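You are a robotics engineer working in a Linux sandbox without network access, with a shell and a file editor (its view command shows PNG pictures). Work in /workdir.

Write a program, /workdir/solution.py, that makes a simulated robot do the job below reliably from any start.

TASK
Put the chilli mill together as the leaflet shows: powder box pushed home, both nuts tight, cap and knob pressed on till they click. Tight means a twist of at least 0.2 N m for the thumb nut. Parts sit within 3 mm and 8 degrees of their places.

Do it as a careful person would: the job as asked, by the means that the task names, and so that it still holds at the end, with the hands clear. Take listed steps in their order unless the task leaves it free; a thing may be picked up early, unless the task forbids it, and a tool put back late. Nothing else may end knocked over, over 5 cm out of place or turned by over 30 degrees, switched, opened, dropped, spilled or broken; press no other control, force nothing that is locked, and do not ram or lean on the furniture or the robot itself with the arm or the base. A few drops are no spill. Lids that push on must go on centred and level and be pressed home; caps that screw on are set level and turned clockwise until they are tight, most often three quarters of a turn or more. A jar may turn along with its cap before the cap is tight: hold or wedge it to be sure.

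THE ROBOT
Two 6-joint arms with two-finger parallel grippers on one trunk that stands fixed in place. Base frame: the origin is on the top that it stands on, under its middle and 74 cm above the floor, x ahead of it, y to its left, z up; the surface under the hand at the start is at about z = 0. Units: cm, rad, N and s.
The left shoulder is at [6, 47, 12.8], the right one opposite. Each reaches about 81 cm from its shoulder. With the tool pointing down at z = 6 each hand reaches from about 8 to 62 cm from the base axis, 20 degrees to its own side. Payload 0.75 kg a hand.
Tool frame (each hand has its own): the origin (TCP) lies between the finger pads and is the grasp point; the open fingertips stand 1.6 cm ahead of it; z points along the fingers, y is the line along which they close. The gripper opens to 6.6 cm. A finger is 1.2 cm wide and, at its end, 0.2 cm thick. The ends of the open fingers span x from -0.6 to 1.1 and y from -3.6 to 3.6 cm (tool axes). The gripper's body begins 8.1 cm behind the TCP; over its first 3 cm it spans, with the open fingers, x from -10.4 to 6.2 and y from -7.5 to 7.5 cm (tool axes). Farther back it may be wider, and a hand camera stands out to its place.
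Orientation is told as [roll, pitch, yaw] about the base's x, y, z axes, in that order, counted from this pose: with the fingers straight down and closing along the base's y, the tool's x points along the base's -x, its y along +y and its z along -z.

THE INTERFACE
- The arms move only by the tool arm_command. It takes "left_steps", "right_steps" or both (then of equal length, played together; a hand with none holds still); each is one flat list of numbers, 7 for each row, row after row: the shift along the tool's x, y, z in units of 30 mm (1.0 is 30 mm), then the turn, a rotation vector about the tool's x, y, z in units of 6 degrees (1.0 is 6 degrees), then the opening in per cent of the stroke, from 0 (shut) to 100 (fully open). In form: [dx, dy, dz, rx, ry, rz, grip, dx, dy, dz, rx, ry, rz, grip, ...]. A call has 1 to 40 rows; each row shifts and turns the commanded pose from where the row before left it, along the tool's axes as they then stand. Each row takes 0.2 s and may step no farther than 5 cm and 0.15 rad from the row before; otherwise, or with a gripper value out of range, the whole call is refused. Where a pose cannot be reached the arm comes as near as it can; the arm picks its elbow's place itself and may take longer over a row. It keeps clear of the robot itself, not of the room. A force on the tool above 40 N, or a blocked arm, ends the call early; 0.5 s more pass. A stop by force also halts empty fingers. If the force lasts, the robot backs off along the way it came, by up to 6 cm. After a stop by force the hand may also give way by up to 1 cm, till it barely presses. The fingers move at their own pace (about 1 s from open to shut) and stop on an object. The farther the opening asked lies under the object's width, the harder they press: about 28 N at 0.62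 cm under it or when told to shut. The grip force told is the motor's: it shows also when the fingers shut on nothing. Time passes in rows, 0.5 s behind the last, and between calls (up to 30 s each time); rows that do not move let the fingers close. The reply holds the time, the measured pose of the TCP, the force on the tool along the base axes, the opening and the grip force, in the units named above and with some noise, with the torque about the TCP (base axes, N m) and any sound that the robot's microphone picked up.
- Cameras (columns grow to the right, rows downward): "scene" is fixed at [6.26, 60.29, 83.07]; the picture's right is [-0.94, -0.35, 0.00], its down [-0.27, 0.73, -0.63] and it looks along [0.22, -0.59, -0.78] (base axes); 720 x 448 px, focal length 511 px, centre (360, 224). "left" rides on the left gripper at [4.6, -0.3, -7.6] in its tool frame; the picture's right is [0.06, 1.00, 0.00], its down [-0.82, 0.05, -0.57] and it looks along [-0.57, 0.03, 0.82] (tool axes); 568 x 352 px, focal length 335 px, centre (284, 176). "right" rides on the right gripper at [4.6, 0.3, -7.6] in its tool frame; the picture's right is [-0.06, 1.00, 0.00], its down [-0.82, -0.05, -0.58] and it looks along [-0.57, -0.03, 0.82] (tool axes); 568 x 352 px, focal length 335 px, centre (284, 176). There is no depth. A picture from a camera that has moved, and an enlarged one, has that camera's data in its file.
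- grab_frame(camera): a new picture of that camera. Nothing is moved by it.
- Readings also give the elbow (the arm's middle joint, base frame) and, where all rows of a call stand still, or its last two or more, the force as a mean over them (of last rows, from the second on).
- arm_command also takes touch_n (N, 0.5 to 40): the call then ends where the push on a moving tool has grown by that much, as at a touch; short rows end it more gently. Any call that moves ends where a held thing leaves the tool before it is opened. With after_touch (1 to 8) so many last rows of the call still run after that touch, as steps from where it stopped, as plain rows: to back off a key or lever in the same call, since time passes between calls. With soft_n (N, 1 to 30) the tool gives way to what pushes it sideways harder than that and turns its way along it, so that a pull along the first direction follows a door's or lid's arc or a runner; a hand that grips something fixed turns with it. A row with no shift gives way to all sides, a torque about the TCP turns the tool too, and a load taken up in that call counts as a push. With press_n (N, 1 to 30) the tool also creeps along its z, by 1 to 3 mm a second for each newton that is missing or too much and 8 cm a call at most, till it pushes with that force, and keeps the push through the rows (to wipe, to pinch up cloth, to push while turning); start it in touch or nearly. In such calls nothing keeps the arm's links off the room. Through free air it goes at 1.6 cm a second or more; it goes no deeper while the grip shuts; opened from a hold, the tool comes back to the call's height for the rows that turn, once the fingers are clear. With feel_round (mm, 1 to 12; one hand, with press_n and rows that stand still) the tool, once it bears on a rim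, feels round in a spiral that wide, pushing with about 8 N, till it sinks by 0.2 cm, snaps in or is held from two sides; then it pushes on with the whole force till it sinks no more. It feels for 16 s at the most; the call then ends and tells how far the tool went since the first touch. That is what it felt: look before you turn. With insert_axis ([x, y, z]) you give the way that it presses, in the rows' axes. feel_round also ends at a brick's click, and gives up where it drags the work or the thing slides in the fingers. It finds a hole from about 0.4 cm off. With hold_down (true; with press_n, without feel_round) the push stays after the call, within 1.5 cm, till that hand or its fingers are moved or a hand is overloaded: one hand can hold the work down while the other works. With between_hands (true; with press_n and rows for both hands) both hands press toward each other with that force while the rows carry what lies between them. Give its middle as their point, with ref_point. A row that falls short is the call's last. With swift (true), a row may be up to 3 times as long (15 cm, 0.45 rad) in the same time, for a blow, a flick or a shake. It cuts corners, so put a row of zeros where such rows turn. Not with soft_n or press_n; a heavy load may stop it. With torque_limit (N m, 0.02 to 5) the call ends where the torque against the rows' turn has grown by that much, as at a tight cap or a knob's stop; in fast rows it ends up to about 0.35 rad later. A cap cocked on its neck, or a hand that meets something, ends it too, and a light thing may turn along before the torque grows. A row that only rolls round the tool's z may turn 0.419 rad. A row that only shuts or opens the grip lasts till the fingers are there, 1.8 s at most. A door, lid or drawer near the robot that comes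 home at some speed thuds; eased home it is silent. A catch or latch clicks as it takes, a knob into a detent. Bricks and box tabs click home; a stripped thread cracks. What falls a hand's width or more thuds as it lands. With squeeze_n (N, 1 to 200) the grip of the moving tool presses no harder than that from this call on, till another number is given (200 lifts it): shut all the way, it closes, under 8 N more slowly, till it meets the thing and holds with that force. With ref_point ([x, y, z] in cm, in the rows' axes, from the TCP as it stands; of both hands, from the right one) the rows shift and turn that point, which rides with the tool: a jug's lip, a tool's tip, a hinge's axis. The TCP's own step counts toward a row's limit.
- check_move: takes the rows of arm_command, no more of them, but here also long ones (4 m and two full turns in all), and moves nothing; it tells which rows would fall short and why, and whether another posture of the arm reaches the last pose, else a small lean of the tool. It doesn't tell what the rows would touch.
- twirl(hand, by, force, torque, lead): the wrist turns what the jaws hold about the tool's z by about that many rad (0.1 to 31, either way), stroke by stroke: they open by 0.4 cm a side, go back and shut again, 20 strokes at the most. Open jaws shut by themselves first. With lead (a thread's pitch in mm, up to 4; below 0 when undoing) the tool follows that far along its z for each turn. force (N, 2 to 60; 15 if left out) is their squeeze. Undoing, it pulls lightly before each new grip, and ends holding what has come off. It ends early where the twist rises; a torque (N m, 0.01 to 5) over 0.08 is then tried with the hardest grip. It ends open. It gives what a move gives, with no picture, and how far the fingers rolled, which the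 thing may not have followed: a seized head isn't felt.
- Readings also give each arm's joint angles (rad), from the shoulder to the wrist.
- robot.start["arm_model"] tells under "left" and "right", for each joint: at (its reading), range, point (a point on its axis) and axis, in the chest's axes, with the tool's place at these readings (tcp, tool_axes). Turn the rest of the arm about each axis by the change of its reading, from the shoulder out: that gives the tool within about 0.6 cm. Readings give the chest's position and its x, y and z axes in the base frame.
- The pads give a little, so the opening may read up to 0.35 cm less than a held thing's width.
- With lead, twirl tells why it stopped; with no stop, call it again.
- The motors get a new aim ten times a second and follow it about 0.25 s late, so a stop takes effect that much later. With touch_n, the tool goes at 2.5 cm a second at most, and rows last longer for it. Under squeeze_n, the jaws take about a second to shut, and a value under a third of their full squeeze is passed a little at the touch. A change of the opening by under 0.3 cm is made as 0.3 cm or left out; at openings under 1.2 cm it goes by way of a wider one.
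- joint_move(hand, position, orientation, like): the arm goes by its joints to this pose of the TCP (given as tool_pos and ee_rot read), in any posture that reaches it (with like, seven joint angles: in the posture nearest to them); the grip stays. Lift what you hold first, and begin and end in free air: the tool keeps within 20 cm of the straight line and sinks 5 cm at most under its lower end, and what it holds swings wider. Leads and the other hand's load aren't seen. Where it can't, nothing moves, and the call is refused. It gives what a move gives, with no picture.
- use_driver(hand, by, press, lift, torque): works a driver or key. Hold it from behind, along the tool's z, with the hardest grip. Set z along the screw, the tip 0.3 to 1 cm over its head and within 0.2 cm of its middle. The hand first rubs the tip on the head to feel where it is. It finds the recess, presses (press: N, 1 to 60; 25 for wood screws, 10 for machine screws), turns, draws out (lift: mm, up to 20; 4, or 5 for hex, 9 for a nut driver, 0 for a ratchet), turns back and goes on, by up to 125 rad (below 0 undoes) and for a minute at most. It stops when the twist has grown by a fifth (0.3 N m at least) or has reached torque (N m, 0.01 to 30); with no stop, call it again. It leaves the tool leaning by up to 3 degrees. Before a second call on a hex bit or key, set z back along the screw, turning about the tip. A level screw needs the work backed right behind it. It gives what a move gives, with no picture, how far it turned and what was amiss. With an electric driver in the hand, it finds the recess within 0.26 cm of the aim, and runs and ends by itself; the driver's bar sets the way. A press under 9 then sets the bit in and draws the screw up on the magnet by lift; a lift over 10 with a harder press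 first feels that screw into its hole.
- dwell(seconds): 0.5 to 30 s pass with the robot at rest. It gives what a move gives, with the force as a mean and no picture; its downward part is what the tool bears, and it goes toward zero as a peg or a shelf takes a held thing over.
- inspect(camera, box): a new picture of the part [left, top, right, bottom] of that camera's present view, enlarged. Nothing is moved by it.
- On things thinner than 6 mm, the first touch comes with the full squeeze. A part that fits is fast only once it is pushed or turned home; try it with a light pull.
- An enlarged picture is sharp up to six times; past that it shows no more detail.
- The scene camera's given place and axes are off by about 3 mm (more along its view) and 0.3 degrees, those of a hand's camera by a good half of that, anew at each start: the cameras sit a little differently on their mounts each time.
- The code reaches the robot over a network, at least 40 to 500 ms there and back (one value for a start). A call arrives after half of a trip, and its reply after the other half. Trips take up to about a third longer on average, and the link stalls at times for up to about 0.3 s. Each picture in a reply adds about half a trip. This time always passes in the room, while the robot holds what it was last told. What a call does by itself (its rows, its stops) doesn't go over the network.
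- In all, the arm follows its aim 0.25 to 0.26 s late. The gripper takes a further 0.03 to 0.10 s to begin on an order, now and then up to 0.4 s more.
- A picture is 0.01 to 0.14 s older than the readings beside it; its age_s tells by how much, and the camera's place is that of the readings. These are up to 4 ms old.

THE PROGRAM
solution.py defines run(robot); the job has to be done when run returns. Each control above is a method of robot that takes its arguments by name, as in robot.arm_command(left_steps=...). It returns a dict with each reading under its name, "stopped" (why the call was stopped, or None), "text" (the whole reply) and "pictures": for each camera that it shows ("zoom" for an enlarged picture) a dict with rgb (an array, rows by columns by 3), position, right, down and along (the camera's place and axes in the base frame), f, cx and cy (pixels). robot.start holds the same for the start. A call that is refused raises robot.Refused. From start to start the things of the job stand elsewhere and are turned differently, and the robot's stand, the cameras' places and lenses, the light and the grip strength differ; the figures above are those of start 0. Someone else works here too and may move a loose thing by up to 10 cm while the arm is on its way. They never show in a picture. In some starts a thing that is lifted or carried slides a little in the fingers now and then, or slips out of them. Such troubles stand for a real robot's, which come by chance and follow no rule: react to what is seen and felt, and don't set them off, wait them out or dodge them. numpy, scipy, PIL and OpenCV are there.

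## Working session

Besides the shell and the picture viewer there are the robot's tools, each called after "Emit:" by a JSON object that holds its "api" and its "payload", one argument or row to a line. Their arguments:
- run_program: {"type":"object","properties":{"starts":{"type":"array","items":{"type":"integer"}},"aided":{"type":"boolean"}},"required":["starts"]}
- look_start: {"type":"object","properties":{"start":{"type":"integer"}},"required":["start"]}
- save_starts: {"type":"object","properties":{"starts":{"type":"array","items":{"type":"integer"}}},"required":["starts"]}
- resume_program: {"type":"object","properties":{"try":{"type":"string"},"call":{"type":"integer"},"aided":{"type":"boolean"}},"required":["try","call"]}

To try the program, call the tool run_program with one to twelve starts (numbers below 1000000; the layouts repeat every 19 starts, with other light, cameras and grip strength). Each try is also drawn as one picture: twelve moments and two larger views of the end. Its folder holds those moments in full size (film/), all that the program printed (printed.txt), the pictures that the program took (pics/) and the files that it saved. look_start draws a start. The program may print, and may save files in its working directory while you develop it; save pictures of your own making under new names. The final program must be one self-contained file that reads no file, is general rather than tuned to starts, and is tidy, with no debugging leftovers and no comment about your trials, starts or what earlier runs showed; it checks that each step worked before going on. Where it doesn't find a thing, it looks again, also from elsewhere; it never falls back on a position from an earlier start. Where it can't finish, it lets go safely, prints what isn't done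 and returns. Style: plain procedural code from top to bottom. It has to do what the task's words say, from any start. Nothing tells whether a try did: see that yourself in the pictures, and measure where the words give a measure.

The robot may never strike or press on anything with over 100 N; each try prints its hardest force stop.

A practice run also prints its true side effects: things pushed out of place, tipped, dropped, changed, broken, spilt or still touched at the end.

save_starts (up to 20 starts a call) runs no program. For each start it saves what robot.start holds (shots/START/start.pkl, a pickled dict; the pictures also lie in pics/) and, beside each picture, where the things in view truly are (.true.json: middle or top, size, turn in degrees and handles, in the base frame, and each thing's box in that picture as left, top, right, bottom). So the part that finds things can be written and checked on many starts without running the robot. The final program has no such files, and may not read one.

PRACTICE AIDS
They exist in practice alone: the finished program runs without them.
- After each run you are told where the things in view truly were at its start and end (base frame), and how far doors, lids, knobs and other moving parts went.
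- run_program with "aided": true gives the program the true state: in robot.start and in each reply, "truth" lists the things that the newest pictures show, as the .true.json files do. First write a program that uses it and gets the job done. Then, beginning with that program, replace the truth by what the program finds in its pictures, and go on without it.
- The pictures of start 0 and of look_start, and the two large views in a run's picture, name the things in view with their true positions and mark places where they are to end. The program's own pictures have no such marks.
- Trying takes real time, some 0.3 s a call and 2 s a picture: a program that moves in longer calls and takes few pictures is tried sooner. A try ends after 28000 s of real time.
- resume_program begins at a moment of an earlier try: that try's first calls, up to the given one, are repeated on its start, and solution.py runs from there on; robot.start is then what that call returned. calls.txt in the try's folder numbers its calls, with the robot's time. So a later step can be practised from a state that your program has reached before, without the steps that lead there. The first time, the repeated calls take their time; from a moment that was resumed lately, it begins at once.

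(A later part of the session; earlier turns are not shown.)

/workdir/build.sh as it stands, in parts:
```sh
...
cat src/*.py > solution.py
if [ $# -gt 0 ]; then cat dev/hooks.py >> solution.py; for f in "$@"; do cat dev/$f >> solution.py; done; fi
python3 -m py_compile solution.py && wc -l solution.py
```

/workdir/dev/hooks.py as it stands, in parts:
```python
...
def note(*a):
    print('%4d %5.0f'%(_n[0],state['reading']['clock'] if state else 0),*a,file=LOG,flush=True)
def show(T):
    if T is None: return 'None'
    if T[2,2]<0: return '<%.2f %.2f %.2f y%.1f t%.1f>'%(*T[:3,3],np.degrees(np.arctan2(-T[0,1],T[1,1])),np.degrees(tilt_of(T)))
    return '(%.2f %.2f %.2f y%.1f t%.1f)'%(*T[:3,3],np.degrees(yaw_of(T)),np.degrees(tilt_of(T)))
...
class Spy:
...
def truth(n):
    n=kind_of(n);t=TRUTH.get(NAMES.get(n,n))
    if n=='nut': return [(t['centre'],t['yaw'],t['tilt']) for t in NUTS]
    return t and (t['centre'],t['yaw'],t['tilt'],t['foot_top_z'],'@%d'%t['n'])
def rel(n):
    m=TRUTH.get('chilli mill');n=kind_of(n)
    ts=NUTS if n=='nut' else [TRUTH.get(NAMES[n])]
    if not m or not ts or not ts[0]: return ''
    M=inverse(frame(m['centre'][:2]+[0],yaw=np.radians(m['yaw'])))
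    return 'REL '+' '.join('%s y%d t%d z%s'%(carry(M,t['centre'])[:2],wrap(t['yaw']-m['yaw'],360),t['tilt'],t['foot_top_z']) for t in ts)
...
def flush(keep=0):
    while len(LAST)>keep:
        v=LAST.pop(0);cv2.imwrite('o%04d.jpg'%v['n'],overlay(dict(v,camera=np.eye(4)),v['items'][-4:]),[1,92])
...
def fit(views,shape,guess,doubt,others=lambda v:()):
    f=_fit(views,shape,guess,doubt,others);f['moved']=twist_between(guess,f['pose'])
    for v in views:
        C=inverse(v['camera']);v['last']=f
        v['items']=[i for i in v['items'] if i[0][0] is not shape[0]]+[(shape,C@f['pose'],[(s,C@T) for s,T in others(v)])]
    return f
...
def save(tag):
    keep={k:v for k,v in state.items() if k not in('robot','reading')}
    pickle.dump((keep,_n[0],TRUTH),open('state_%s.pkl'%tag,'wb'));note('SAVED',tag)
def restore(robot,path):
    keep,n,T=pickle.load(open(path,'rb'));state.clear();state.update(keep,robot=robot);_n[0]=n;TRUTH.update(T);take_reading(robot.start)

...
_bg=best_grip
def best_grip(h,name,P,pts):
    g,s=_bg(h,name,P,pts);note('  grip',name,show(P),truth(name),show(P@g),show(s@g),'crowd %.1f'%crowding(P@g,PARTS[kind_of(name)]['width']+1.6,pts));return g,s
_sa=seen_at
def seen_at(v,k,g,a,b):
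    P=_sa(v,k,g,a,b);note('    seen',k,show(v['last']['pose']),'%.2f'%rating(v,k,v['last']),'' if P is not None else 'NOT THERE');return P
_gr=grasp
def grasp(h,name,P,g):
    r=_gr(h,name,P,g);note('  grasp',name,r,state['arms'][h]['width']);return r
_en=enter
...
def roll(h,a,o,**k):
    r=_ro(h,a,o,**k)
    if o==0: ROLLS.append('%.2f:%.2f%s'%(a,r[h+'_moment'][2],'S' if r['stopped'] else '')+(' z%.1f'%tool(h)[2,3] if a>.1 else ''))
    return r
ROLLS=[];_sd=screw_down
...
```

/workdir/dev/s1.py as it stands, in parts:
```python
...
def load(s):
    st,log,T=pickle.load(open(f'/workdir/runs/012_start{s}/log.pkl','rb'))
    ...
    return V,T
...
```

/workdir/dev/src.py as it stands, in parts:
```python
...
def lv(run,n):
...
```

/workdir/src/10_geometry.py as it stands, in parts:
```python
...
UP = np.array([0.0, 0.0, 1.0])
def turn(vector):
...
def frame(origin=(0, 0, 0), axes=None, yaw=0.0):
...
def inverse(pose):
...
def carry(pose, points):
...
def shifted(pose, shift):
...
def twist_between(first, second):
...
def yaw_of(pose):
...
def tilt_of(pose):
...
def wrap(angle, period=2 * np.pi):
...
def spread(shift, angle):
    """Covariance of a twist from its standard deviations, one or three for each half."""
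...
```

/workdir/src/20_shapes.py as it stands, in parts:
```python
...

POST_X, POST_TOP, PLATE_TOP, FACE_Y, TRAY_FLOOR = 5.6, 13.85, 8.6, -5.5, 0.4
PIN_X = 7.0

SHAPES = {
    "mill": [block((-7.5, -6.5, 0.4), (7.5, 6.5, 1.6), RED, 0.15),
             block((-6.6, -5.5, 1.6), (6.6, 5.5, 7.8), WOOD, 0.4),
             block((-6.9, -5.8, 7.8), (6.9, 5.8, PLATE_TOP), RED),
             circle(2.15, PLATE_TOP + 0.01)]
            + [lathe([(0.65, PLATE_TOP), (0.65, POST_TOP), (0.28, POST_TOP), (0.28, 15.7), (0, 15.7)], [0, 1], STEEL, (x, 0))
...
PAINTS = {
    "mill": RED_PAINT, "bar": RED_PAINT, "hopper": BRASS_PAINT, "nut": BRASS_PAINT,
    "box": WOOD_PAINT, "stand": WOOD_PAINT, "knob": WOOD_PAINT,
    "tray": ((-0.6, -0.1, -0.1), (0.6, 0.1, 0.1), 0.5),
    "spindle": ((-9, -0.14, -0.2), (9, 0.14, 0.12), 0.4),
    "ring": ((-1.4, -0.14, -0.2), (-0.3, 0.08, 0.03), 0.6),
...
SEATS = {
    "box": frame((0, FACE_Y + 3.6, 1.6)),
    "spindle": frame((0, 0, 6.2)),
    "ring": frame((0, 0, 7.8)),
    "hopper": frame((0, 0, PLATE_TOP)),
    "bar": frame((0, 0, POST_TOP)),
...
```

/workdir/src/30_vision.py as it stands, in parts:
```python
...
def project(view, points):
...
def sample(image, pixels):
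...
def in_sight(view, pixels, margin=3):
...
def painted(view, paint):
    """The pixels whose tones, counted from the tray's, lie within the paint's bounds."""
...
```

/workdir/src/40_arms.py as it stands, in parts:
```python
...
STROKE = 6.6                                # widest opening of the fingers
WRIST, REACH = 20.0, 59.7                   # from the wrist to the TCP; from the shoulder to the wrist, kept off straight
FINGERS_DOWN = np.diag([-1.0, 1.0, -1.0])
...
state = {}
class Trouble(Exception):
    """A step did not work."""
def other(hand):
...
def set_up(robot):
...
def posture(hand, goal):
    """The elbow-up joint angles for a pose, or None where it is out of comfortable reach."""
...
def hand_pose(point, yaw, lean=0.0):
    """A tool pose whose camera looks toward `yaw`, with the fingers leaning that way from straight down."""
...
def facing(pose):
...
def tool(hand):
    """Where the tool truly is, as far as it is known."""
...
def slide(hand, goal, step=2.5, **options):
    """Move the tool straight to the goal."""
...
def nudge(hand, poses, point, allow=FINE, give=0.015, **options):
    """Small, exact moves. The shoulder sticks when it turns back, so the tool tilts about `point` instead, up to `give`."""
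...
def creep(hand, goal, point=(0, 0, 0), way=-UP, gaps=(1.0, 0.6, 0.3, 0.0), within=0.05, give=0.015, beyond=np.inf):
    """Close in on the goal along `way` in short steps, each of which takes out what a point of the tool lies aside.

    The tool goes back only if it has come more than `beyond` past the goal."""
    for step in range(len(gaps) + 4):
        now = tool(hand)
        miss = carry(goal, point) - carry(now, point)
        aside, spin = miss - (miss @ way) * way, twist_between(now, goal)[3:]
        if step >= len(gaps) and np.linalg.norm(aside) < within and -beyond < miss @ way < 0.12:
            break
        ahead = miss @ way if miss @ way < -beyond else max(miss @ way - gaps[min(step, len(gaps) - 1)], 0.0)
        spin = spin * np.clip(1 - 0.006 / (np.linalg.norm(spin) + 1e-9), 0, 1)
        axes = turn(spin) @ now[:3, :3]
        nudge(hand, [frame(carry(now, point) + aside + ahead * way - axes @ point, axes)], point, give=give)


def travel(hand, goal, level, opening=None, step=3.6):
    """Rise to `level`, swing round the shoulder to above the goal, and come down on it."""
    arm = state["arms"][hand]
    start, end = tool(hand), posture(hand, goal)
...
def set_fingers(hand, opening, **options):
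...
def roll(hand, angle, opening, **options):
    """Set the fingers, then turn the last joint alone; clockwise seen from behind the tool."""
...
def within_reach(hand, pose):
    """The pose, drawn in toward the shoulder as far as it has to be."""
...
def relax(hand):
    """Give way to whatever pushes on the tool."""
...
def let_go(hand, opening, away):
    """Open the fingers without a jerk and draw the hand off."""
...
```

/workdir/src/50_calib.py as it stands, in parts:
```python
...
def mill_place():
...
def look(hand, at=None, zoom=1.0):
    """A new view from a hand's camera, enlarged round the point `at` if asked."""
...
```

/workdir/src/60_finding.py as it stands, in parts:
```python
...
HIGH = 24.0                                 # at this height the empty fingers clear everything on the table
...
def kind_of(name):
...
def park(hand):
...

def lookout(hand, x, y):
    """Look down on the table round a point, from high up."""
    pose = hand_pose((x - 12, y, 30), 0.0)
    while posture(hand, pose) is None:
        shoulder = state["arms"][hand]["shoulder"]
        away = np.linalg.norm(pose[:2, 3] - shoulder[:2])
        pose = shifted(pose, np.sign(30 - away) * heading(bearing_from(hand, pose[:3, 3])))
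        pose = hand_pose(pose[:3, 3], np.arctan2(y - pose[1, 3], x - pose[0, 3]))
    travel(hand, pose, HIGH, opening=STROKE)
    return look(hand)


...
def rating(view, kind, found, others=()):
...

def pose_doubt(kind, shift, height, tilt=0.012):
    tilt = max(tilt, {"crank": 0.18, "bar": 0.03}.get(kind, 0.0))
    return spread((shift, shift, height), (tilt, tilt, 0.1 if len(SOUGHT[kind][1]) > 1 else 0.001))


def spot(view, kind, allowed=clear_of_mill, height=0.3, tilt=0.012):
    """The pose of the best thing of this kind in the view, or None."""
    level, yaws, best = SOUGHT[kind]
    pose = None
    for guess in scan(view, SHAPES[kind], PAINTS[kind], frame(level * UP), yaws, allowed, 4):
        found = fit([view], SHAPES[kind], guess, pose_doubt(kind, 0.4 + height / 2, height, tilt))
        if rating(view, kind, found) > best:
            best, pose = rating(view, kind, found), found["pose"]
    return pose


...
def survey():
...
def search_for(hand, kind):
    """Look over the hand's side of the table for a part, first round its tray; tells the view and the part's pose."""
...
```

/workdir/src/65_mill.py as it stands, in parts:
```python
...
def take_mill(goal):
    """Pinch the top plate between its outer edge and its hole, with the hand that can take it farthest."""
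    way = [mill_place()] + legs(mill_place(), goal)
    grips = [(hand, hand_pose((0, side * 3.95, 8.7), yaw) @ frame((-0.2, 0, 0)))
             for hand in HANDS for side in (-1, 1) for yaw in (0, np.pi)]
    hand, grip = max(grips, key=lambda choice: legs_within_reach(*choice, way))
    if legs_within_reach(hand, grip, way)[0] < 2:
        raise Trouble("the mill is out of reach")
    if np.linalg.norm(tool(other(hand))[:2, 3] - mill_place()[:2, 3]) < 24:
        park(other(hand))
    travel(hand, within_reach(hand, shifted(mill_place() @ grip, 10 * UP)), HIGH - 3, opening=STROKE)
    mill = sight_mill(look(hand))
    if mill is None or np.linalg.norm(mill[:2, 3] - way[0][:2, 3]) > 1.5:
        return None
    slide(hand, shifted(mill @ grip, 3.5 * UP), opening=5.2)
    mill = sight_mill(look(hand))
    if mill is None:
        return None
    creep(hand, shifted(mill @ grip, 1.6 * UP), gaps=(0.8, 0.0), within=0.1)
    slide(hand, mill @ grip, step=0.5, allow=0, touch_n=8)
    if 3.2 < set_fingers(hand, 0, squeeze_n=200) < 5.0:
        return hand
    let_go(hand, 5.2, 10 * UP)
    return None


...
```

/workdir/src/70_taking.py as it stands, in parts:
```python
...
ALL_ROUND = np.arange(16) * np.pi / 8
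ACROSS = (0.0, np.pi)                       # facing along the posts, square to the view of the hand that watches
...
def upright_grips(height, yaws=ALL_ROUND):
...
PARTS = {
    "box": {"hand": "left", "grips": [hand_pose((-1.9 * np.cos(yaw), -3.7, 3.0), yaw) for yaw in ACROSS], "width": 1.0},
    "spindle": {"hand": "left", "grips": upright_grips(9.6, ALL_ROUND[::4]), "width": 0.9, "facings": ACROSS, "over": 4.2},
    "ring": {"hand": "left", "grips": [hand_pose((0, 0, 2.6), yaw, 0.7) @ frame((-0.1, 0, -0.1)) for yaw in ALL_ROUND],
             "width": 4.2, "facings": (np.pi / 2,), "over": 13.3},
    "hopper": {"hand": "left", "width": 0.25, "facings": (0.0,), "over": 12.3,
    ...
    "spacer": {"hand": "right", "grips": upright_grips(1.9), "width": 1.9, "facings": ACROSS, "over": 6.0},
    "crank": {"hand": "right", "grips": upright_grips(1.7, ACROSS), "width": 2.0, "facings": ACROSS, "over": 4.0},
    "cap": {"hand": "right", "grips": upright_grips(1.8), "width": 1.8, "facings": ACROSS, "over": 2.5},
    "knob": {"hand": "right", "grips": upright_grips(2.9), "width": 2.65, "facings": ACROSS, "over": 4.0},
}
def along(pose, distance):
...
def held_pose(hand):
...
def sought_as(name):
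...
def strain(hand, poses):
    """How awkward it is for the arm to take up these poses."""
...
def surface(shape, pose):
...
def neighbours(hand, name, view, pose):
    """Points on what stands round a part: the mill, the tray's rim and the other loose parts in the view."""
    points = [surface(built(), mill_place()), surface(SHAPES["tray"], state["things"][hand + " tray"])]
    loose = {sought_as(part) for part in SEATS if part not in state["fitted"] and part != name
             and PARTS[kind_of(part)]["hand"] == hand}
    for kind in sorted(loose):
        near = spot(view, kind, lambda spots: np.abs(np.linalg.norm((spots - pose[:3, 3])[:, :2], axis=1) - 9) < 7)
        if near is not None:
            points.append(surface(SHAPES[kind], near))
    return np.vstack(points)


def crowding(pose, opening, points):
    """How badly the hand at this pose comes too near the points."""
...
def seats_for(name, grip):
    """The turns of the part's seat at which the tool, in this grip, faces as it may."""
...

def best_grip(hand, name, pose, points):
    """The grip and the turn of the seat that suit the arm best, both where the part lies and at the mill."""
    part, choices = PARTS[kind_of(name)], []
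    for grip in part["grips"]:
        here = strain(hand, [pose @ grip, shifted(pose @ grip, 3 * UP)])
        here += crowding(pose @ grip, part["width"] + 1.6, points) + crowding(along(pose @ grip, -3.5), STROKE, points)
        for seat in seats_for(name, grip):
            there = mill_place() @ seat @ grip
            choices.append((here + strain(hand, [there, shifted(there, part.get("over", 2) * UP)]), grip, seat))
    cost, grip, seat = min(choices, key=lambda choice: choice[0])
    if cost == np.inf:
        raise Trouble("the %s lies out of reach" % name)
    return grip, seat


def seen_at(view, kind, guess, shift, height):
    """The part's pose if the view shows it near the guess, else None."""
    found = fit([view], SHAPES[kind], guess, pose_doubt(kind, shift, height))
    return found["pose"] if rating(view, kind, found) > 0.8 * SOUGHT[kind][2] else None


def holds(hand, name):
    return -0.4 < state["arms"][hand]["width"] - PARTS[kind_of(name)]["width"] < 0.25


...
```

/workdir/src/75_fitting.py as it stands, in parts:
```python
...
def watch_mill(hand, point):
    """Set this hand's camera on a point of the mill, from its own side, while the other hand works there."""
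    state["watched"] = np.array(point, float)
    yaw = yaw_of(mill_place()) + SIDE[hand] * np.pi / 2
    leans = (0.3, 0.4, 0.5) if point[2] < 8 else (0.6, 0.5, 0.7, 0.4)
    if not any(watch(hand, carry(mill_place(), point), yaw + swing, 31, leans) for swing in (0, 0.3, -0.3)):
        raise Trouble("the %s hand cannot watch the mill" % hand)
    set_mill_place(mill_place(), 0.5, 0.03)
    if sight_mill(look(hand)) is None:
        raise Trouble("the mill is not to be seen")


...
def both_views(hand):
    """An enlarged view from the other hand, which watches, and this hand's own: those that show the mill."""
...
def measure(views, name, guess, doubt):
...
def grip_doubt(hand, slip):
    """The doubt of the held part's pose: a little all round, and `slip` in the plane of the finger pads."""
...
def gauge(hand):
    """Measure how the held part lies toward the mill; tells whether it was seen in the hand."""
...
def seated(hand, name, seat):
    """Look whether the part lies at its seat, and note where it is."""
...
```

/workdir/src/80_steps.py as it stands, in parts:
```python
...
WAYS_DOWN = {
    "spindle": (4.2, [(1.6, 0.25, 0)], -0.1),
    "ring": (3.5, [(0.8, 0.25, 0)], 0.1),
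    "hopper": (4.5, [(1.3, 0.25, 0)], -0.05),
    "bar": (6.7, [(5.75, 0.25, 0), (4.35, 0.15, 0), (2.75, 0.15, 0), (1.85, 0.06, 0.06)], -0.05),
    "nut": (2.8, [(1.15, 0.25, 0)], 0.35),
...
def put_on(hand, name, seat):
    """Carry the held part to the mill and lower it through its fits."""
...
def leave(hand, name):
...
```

View /workdir/pics/a.png

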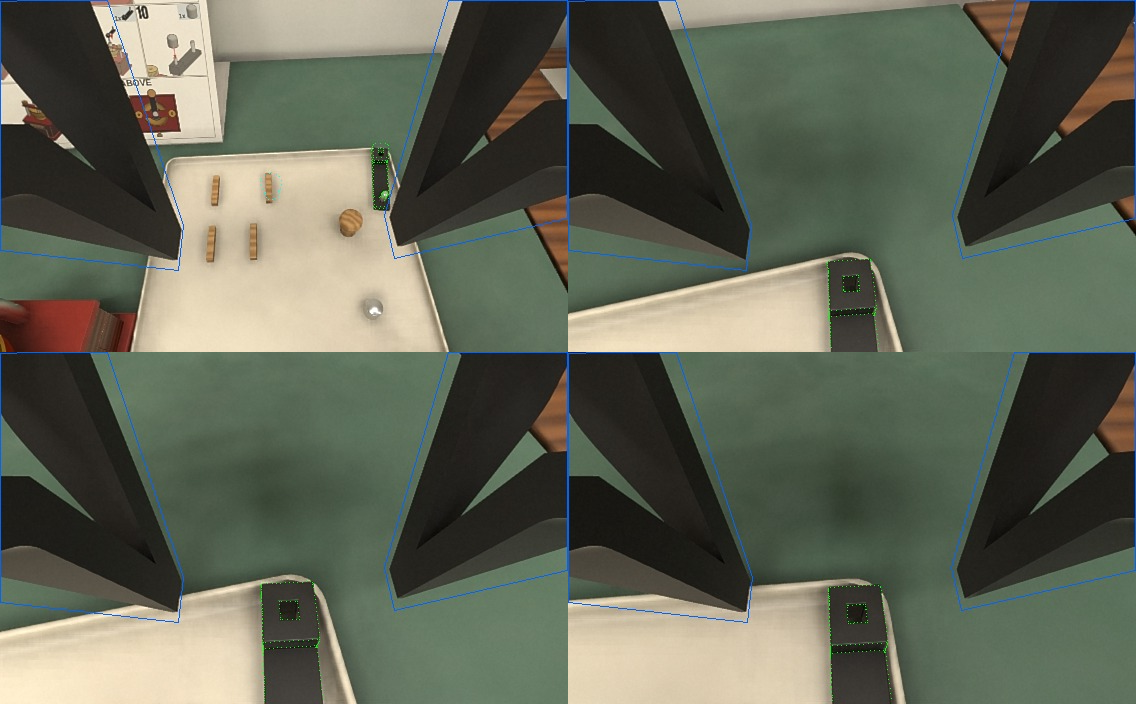

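```bash
cd /workdir; python3 - <<'EOF'
def sub(f,a,b,n=1):
    s=open(f).read();assert a in s,(f,a);open(f,'w').write(s.replace(a,b,n))
sub('src/40_arms.py','''    The tool goes back only if it has come more than `beyond` past the goal."""
''','''    The tool goes back only if it has come more than `beyond` past the goal, and gives up where it is held back.
    Tells how far it has ended short of the goal."""
    held_back = 0.0
''')
sub('src/40_arms.py','''ahead * way - axes @ point, axes)], point, give=give)
''','''ahead * way - axes @ point, axes)], point, give=give)
        held_back += ahead - (carry(tool(hand), point) - carry(now, point)) @ way
        if held_back > 1.3:
            break
    return (carry(goal, point) - carry(tool(hand), point)) @ way
''')
s=open('src/70_taking.py').read()
s=s.replace('"crank": {"hand": "right", "grips": upright_grips(1.7, ACROSS)','"crank": {"hand": "right", "grips": upright_grips(2.2, ACROSS)')
s=s.replace('"cap": {"hand": "right", "grips": upright_grips(1.8)','"cap": {"hand": "right", "grips": upright_grips(2.05)')
s=s.replace('"knob": {"hand": "right", "grips": upright_grips(2.9)','"knob": {"hand": "right", "grips": upright_grips(3.2)')
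a=s.index('def best_grip');b=s.index('def seen_at')
s=s[:a]+'''def awkwardness(hand, pose, width, points, failed):
    """The cost of gripping at this pose of the tool: for the arm, for what stands near, and if the like has failed."""
    return (strain(hand, [pose, shifted(pose, 3 * UP)]) + crowding(pose, width + 1.6, points)
            + crowding(along(pose, -3.5), STROKE, points)
            + sum(4.0 for tried in failed if np.linalg.norm(twist_between(tried, pose)[3:]) < 0.6))


def best_grip(hand, name, pose, points, failed):
    """The grip and the turn of the seat that suit the arm best, both where the part lies and at the mill, and their cost."""
    part, choices = PARTS[kind_of(name)], []
    for grip in part["grips"]:
        here = awkwardness(hand, pose @ grip, part["width"], points, failed)
        for seat in seats_for(name, grip):
            there = mill_place() @ seat @ grip
            choices.append((here + strain(hand, [there, shifted(there, part.get("over", 2) * UP)]), grip, seat, here))
    cost, grip, seat, here = min(choices, key=lambda choice: choice[0])
    return grip, seat, here if cost < np.inf else cost


'''+s[b:]
a=s.index('def holds(')
s=s[:a]+'''def holds(hand, width):
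    return -0.4 < state["arms"][hand]["width"] - width < 0.25


def grasp(hand, name, pose, grip, width):
    """Close in on a part by sight and shut the fingers on it where it is that wide; tells whether it is in the hand."""
    kind, opening = sought_as(name), width + 1.6
    travel(hand, within_reach(hand, along(pose @ grip, -7)), HIGH - 4, opening=STROKE)
    pose = seen_at(look(hand), kind, pose, 0.6, 0.3)
    if pose is None:
        return None
    slide(hand, within_reach(hand, along(pose @ grip, -3.5)))
    pose = seen_at(look(hand), kind, pose, 0.25, 0.25)
    if pose is None:
        return None
    set_fingers(hand, opening)
    if creep(hand, pose @ grip, way=(pose @ grip)[:3, 2], gaps=(2.2, 1.3, 0.6, 0.25, 0.0), beyond=0.2) < 0.4:
        set_fingers(hand, 0, squeeze_n=200)
    if holds(hand, width):
        state["arms"][hand]["held"] = {"name": name, "pose": inverse(grip), "width": width}
        slide(hand, within_reach(hand, shifted(tool(hand), 3.5 * UP)), step=0.9)
        if holds(hand, width):
            return True
    let_go(hand, opening, -5 * tool(hand)[:3, 2])
    return False


def glint_on_hub(view, pose):
    """How much lighter than the rest the lightest part of the crank's hub is: much, where the pin is taken for it."""
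    x, y = np.meshgrid(*[np.linspace(-0.7, 0.7, 12)] * 2)
    lightness = sample(view["tones"], project(view, carry(pose, np.dstack([x, y, 0 * x + 1.55]))))[..., 0]
    return np.percentile(lightness, 92) - np.percentile(lightness, 40)


def study_crank(hand, rough):
    """The crank's pose by a closer look, or None: it may lie aslant, and from afar its two ends look alike."""
    centre = np.array([PIN_X / 2, 0, 0.7])
    middle = carry(rough, centre)
    lookout(hand, *middle[:2])
    view, best, pose = look(hand, middle, 3.0), 1.0, None
    for half_turn in (0, np.pi):
        for cant in (0.0, -0.4, 0.4):
            guess = frame(middle, yaw=yaw_of(rough) + half_turn) @ frame(axes=turn([cant, 0, 0])) @ frame(-centre)
            found = fit([view], SHAPES["crank"], guess, pose_doubt("crank", 0.6, 0.7))
            merit = rating(view, "crank", found) - glint_on_hub(view, found["pose"])
            if merit > best:
                best, pose = merit, found["pose"]
    return pose


def bare_places(hand, view):
    """Poses in which the crank would lie flat on the tray where the view shows nothing else, the barest first."""
    bare = cv2.blur(painted(view, PAINTS["tray"]).astype(np.float32), (5, 5)) > 0.8
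    x, y = np.meshgrid(np.arange(-3.0, 9.6, 0.7), np.arange(-2.8, 2.9, 0.7))
    ground, tray, places = np.dstack([x, y, 0 * x]).reshape(-1, 3), state["things"][hand + " tray"], []
    for x, y in np.mgrid[-10:11:2, -12:13:2].reshape(2, -1).T:
        for yaw in ALL_ROUND[::2]:
            pose = frame((x, y, 0), yaw=yaw)
            if np.all(np.abs(carry(pose, ground)[:, :2]) < (13, 14.5)):
                pose = frame((*carry(tray, (x, y, 0))[:2], TRAY_FLOOR), yaw=yaw_of(tray) + yaw)
                pixels = project(view, carry(pose, ground))
                column, row = pixels[in_sight(view, pixels)].astype(int).T
                places.append((1 - bare[row, column].sum() / len(ground), pose))
    return sorted(places, key=lambda place: place[0])[:80]


def lay_crank_flat(hand, view, pose, points, failed):
    """Lift the crank by its pin and lay it where the fingers have room at its hub."""
    grips = [frame((PIN_X, 0, 0)) @ grip for grip in upright_grips(3.05, ALL_ROUND[::2])]
    grip = min(grips, key=lambda grip: awkwardness(hand, pose @ grip, 0.7, points, failed) + 3 * abs(grip[1, 1]))
    if posture(hand, pose @ grip) is None:
        raise Trouble("the crank lies out of reach")

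    def cost(share, place):
        return (60 * share + awkwardness(hand, place @ grip, 0.7, points, ()) + best_grip(hand, "crank", place, points, ())[2]
                + 0.3 * abs(wrap(yaw_of(place) - yaw_of(pose))) + 0.03 * np.linalg.norm(place[:3, 3] - pose[:3, 3]))

    place = min(bare_places(hand, view), key=lambda choice: cost(*choice))[1]
    outcome = grasp(hand, "crank", pose, grip, 0.7)
    if outcome:
        travel(hand, shifted(place @ grip, 1.8 * UP), 9.0, step=2.2)
        creep(hand, place @ grip, gaps=(1.0, 0.5, 0.1), within=0.5)
        let_go(hand, 2.3, 5 * UP)
    failed[:] = [] if outcome else failed + [pose @ grip] * (outcome is False)


def take(hand, name):
    """Find a part and pick it up; tells its seat, turned to suit the grip."""
    failed, laid = [], 0
    for _ in range(8):
        view, pose = search_for(hand, sought_as(name))
        points = neighbours(hand, name, view, pose)
        pose = study_crank(hand, pose) if name == "crank" else pose
        if pose is None:
            continue
        grip, seat, cost = best_grip(hand, name, pose, points, failed)
        if name == "crank" and (cost > 1.5 + 3 * laid or tilt_of(pose) > 0.2):
            lay_crank_flat(hand, view, pose, points, failed)
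            laid += 1
            continue
        if cost == np.inf:
            raise Trouble("the %s lies out of reach" % name)
        outcome = grasp(hand, name, pose, grip, PARTS[kind_of(name)]["width"])
        if outcome:
            return seat
        failed += [pose @ grip] * (outcome is False)
    raise Trouble("the %s could not be picked up" % name)


'''
s=s.replace('''surface(SHAPES["tray"], state["things"][hand + " tray"])]''','''surface(SHAPES["tray"], state["things"][hand + " tray"])]
    points[1][:, 2] = np.where(points[1][:, 2] > points[1][:, 2].mean(), TRAY_RIM, 0.0)''')
open('src/70_taking.py','w').write(s)
sub('src/20_shapes.py','POST_X, POST_TOP, PLATE_TOP, FACE_Y, TRAY_FLOOR = 5.6, 13.85, 8.6, -5.5, 0.4\nPIN_X = 7.0','POST_X, POST_TOP, PLATE_TOP, FACE_Y, PIN_X = 5.6, 13.85, 8.6, -5.5, 7.0\nTRAY_FLOOR, TRAY_RIM = 0.4, 1.4')
sub('src/75_fitting.py','''    state["watched"] = np.array(point, float)
''','''    state["watched"] = np.array(point, float)
    make_room(other(hand))
''')
sub('src/65_mill.py','''    if np.linalg.norm(tool(other(hand))[:2, 3] - mill_place()[:2, 3]) < 24:
        park(other(hand))
''','''    make_room(other(hand))
''')
sub('src/60_finding.py','''def lookout(''','''def make_room(hand):
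    if np.linalg.norm(tool(hand)[:2, 3] - mill_place()[:2, 3]) < 24:
        park(hand)


def lookout(''')
open('src/80_steps.py','a').write('''def point_crank(hand):
    """Turn the crank by its hub till it points to the mill's back; tells whether it does."""
    for _ in range(4):
        guess = mill_place() @ state["fitted"].pop("crank")
        found = measure(both_views(hand), "crank", guess, spread(0.1, (0.02, 0.02, 0.12)))
        state["fitted"]["crank"] = inverse(mill_place()) @ found["pose"]
        miss = wrap(yaw_of(SEATS["crank"]) - yaw_of(state["fitted"]["crank"]))
        if abs(miss) < 0.05 and found["share"] > 0.4:
            return True
        pose = hand_pose(found["pose"][:3, 3] + 2.2 * UP, yaw_of(found["pose"]) + np.pi)
        travel(hand, within_reach(hand, shifted(pose, 4 * UP)), 0, opening=4.0)
        seen = seen_at(look(hand), "crank", found["pose"], 0.3, 0.3, tilt=0.02)
        if seen is not None:
            pose[:3, 3] = seen[:3, 3] + 2.2 * UP
            creep(hand, pose, gaps=(2.5, 1.3, 0.6, 0.0), within=0.1)
            roll(hand, -miss, 0, squeeze_n=14)
            let_go(hand, 3.6, 4 * UP)
            state["fitted"]["crank"] = state["fitted"]["crank"] @ frame(yaw=miss)
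    return False


def press_home(hand, name, seat):
    """Let go of the held part and press on its top with the shut fingertips, ever harder; tells whether it clicked."""
    relax(hand)
    top = SHAPES[name][0]["profile"][:, 1].max()
    touch = hand_pose(tool(hand)[:3, 3], facing(tool(hand)))
    touch[2, 3] = held_pose(hand)[2, 3] + top + FINGERTIP
    let_go(hand, PARTS[name]["width"] + 1.3, (touch[2, 3] + 1.2 - tool(hand)[2, 3]) * UP)
    set_fingers(hand, 0)
    creep(hand, touch, gaps=(0.6, 0.2, 0.0))
    for _ in range(16):
        reply = nudge(hand, [frame((*touch[:2, 3], tool(hand)[2, 3] - 0.2), touch[:3, :3])], (0, 0, FINGERTIP), rest=1)
        if "click" in reply["text"] or reply["stopped"]:
            break
    slide(hand, within_reach(hand, shifted(tool(hand), 4 * UP)), 1.0)
    return "click" in reply["text"]


''')
sub('src/40_arms.py','''WRIST, REACH''','''FINGERTIP = 1.75                            # how far the fingertips stand ahead of the TCP
WRIST, REACH''')
sub('src/70_taking.py','''def seen_at(view, kind, guess, shift, height):
    """The part's pose if the view shows it near the guess, else None."""
    found = fit([view], SHAPES[kind], guess, pose_doubt(kind, shift, height))''','''def seen_at(view, kind, guess, shift, height, tilt=None):
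    """The part's pose if the view shows it near the guess, else None."""
    found = fit([view], SHAPES[kind], guess, pose_doubt(kind, shift, height, tilt))''')
sub('src/60_finding.py','''def pose_doubt(kind, shift, height, tilt=0.012):
    tilt = max(tilt, {"crank": 0.18, "bar": 0.03}.get(kind, 0.0))''','''def pose_doubt(kind, shift, height, tilt=None):
    tilt = tilt or {"crank": 0.18, "bar": 0.03}.get(kind, 0.012)''')
sub('src/60_finding.py','height=0.3, tilt=0.012):','height=0.3, tilt=None):')
s=open('dev/hooks.py').read()
s=s.replace('''def best_grip(h,name,P,pts):
    g,s=_bg(h,name,P,pts);note('  grip',name,show(P),truth(name),show(P@g),show(s@g),'crowd %.1f'%crowding(P@g,PARTS[kind_of(name)]['width']+1.6,pts));return g,s''','''def best_grip(h,name,P,pts,failed):
    g,s,c=_bg(h,name,P,pts,failed)
    if failed!=(): note('  grip',name,show(P),truth(name),show(P@g),'cost %.1f crowd %.1f'%(c,crowding(P@g,PARTS[kind_of(name)]['width']+1.6,pts)))
    return g,s,c''')
s=s.replace('''def seen_at(v,k,g,a,b):
    P=_sa(v,k,g,a,b)''','''def seen_at(v,k,g,a,b,tilt=None):
    P=_sa(v,k,g,a,b,tilt)''')
s=s.replace('''def grasp(h,name,P,g):
    r=_gr(h,name,P,g);note('  grasp',name,r,state['arms'][h]['width']);return r''','''def grasp(h,name,P,g,w):
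    r=_gr(h,name,P,g,w);note('  grasp',name,w,r,state['arms'][h]['width']);return r''')
s=s.replace('''if r['stopped'] else '')+''','''if r['stopped'] else '')+('/%d'%r[h+'_finger_force'] if ROLLS and ROLLS[-1][:4]!='0.04' else '')+''')
open('dev/hooks.py','w').write(s)
EOF
cat > dev/t1.py <<'EOF'
def run(robot):
    robot=Spy(robot);h='right'
    try:
        if robot.start['clock']<5:
            set_up(robot);survey();name='crank'
            state['fitted']={}
            mp=mill_place()
            global best_grip
            bg=best_grip
            def best_grip(*a):
                m=state['mean'].copy();state['mean'][-3:]=19,0,np.pi;r=bg(*a);state['mean']=m;return r
            for n in PARTS:
                if n in('bar','nut','spacer'): PARTS[n]['hand']='right'
            take(h,name);v=look(h);note('held',show(held_pose(h)),truth('crank'))
            f=fit([v],SHAPES['crank'],held_pose(h),grip_doubt(h,.4));note(show(f['pose']),f['share'])
            return flush()
        restore(robot,'/workdir/runs/044_start29/state_spacer.pkl');A=state['arms'][h]
        name='crank'
        seat=take(h,name);note('seat',show(seat),'spindle',show(state['fitted']['spindle']));state['seat']=seat;save('a')
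        put_on(h,name,seat);gauge(h);leave(h,name);note(seated(h,name,seat));save('b')
        note('pointed',point_crank(h),rel('crank'),rel('spindle'));save('crank')
        for name in ('cap','knob'):
            seat=take(h,name);WAYS_DOWN[name]=WAYS_DOWN[name][:2]+(.5,)
            put_on(h,name,seat);gauge(h);state['seat']=seat;save(name+'_on');TRACE[0]=1
            note('press',press_home(h,name,seat));TRACE[0]=0;set_fingers(h,STROKE);note(seated(h,name,seat));save(name)
    except Exception: note(traceback.format_exc())
    flush()
EOF
./build.sh t1.py; cd dev; cat > a7.py <<'EOF'
from src import *
import time
st=pickle.load(open('../shots/10/start.pkl','rb'));set_up(type('R',(),{'start':st}))
state.update(pickle.load(open('../runs/044_start29/state_spacer.pkl','rb'))[0])
v=lv('046',511);t=time.time();P=spot(v,'crank');pts=neighbours('right','crank',v,P);print(show(P),best_grip('right','crank',P,pts,[])[2],time.time()-t)
B=bare_places('right',v);print([round(b[0],2) for b in B[::8]],time.time()-t)
def grasp(h,n,p,g,w): print('grip',p@g,np.degrees(facing(g)));return True
def travel(h,g,*a,**k): print('to',g[:3,3],np.degrees(facing(g)))
import src as S;S.grasp=grasp;S.travel=travel;S.creep=S.let_go=lambda *a,**k:0
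lay_crank_flat('right',v,P,pts,[]);print(time.time()-t)
EOF
python3 a7.py
```

```text
1901 solution.py
(43.47 -35.11 0.89 y169.6 t2.8) 4.95411489594015 0.8155035972595215
[np.float64(0.0), np.float64(0.0), np.float64(0.0), np.float64(0.0), np.float64(0.0), np.float64(0.0), np.float64(0.0), np.float64(0.01), np.float64(0.01), np.float64(0.01)] 0.8864705562591553
grip [[ -0.18  -0.98  -0.01  36.65]
 [ -0.98   0.18  -0.05 -33.5 ]
 [  0.05   0.    -1.     3.93]
 [  0.     0.     0.     1.  ]] -90.00000000000001
to [ 32.57 -24.72   5.25] 90.15744805937298
3.4481916427612305
```

Emit:
{"api": "resume_program", "payload": {
  "try": "044_start29",
  "call": 509,
  "aided": true
}}

```text
start 29: the program ran to its end; ended at 899 s after 225 calls; force stops 0; side effects: none; picture: runs/047_start29/film.png
truly, at the start (base frame, cm): chilli mill middle [31.2, 9.6, 7.9], turned -27.0 degrees; powder box middle [24.2, 30.3, 2.4], turned -93.0 degrees; burr spindle middle [38.2, 26.9, 7.5], turned -93.0 degrees; ring burr middle [24.1, 42.3, 1.5], turned -93.0 degrees; brass hopper middle [36.5, 40.0, 2.8], turned -93.0 degrees; red bridge bar middle [40.0, -16.0, 1.6], turned -90.0 degrees; white spacer middle [24.0, -24.0, 1.4], turned -90.0 degrees; black crank middle [40.4, -34.4, 1.8], turned 171.0 degrees; thumb nut middle [24.0, -11.0, 1.1], turned -90.0 degrees; thumb nut middle [24.0, -17.5, 1.1], turned -90.0 degrees; domed cap middle [24.0, -30.0, 1.4], turned -90.0 degrees; wooden crank knob middle [33.5, -29.0, 2.2], turned -90.0 degrees; crank tray middle [31.5, -21.0, 0.7], turned -90.0 degrees; leaflet middle [58.6, 8.0, 13.3], turned -91.0 degrees; burr tray middle [30.8, 37.4, 1.2], turned -93.0 degrees
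truly, at the end (base frame, cm): chilli mill middle [17.8, 1.4, 7.9], turned 177.0 degrees; powder box middle [17.9, 3.5, 3.5], turned 177.0 degrees; burr spindle middle [17.8, 1.4, 12.8], turned -4.0 degrees; ring burr middle [17.9, 1.4, 8.8], turned 101.0 degrees; brass hopper middle [17.9, 1.5, 10.9], turned 125.0 degrees; red bridge bar middle [17.9, 1.4, 14.1], turned 177.0 degrees; white spacer middle [17.8, 1.4, 15.5], turned -141.0 degrees; black crank middle [17.6, -2.1, 17.7], turned -94.0 degrees; thumb nut middle [12.2, 1.7, 15.2], turned -56.0 degrees; thumb nut middle [23.4, 1.1, 15.2], turned -117.0 degrees; domed cap middle [17.9, 1.3, 19.3], turned -139.0 degrees; wooden crank knob middle [17.3, -5.7, 18.6], turned -104.0 degrees; crank tray middle [31.5, -21.0, 0.7], turned -90.0 degrees; burr tray middle [30.8, 37.4, 1.2], turned -93.0 degrees
```

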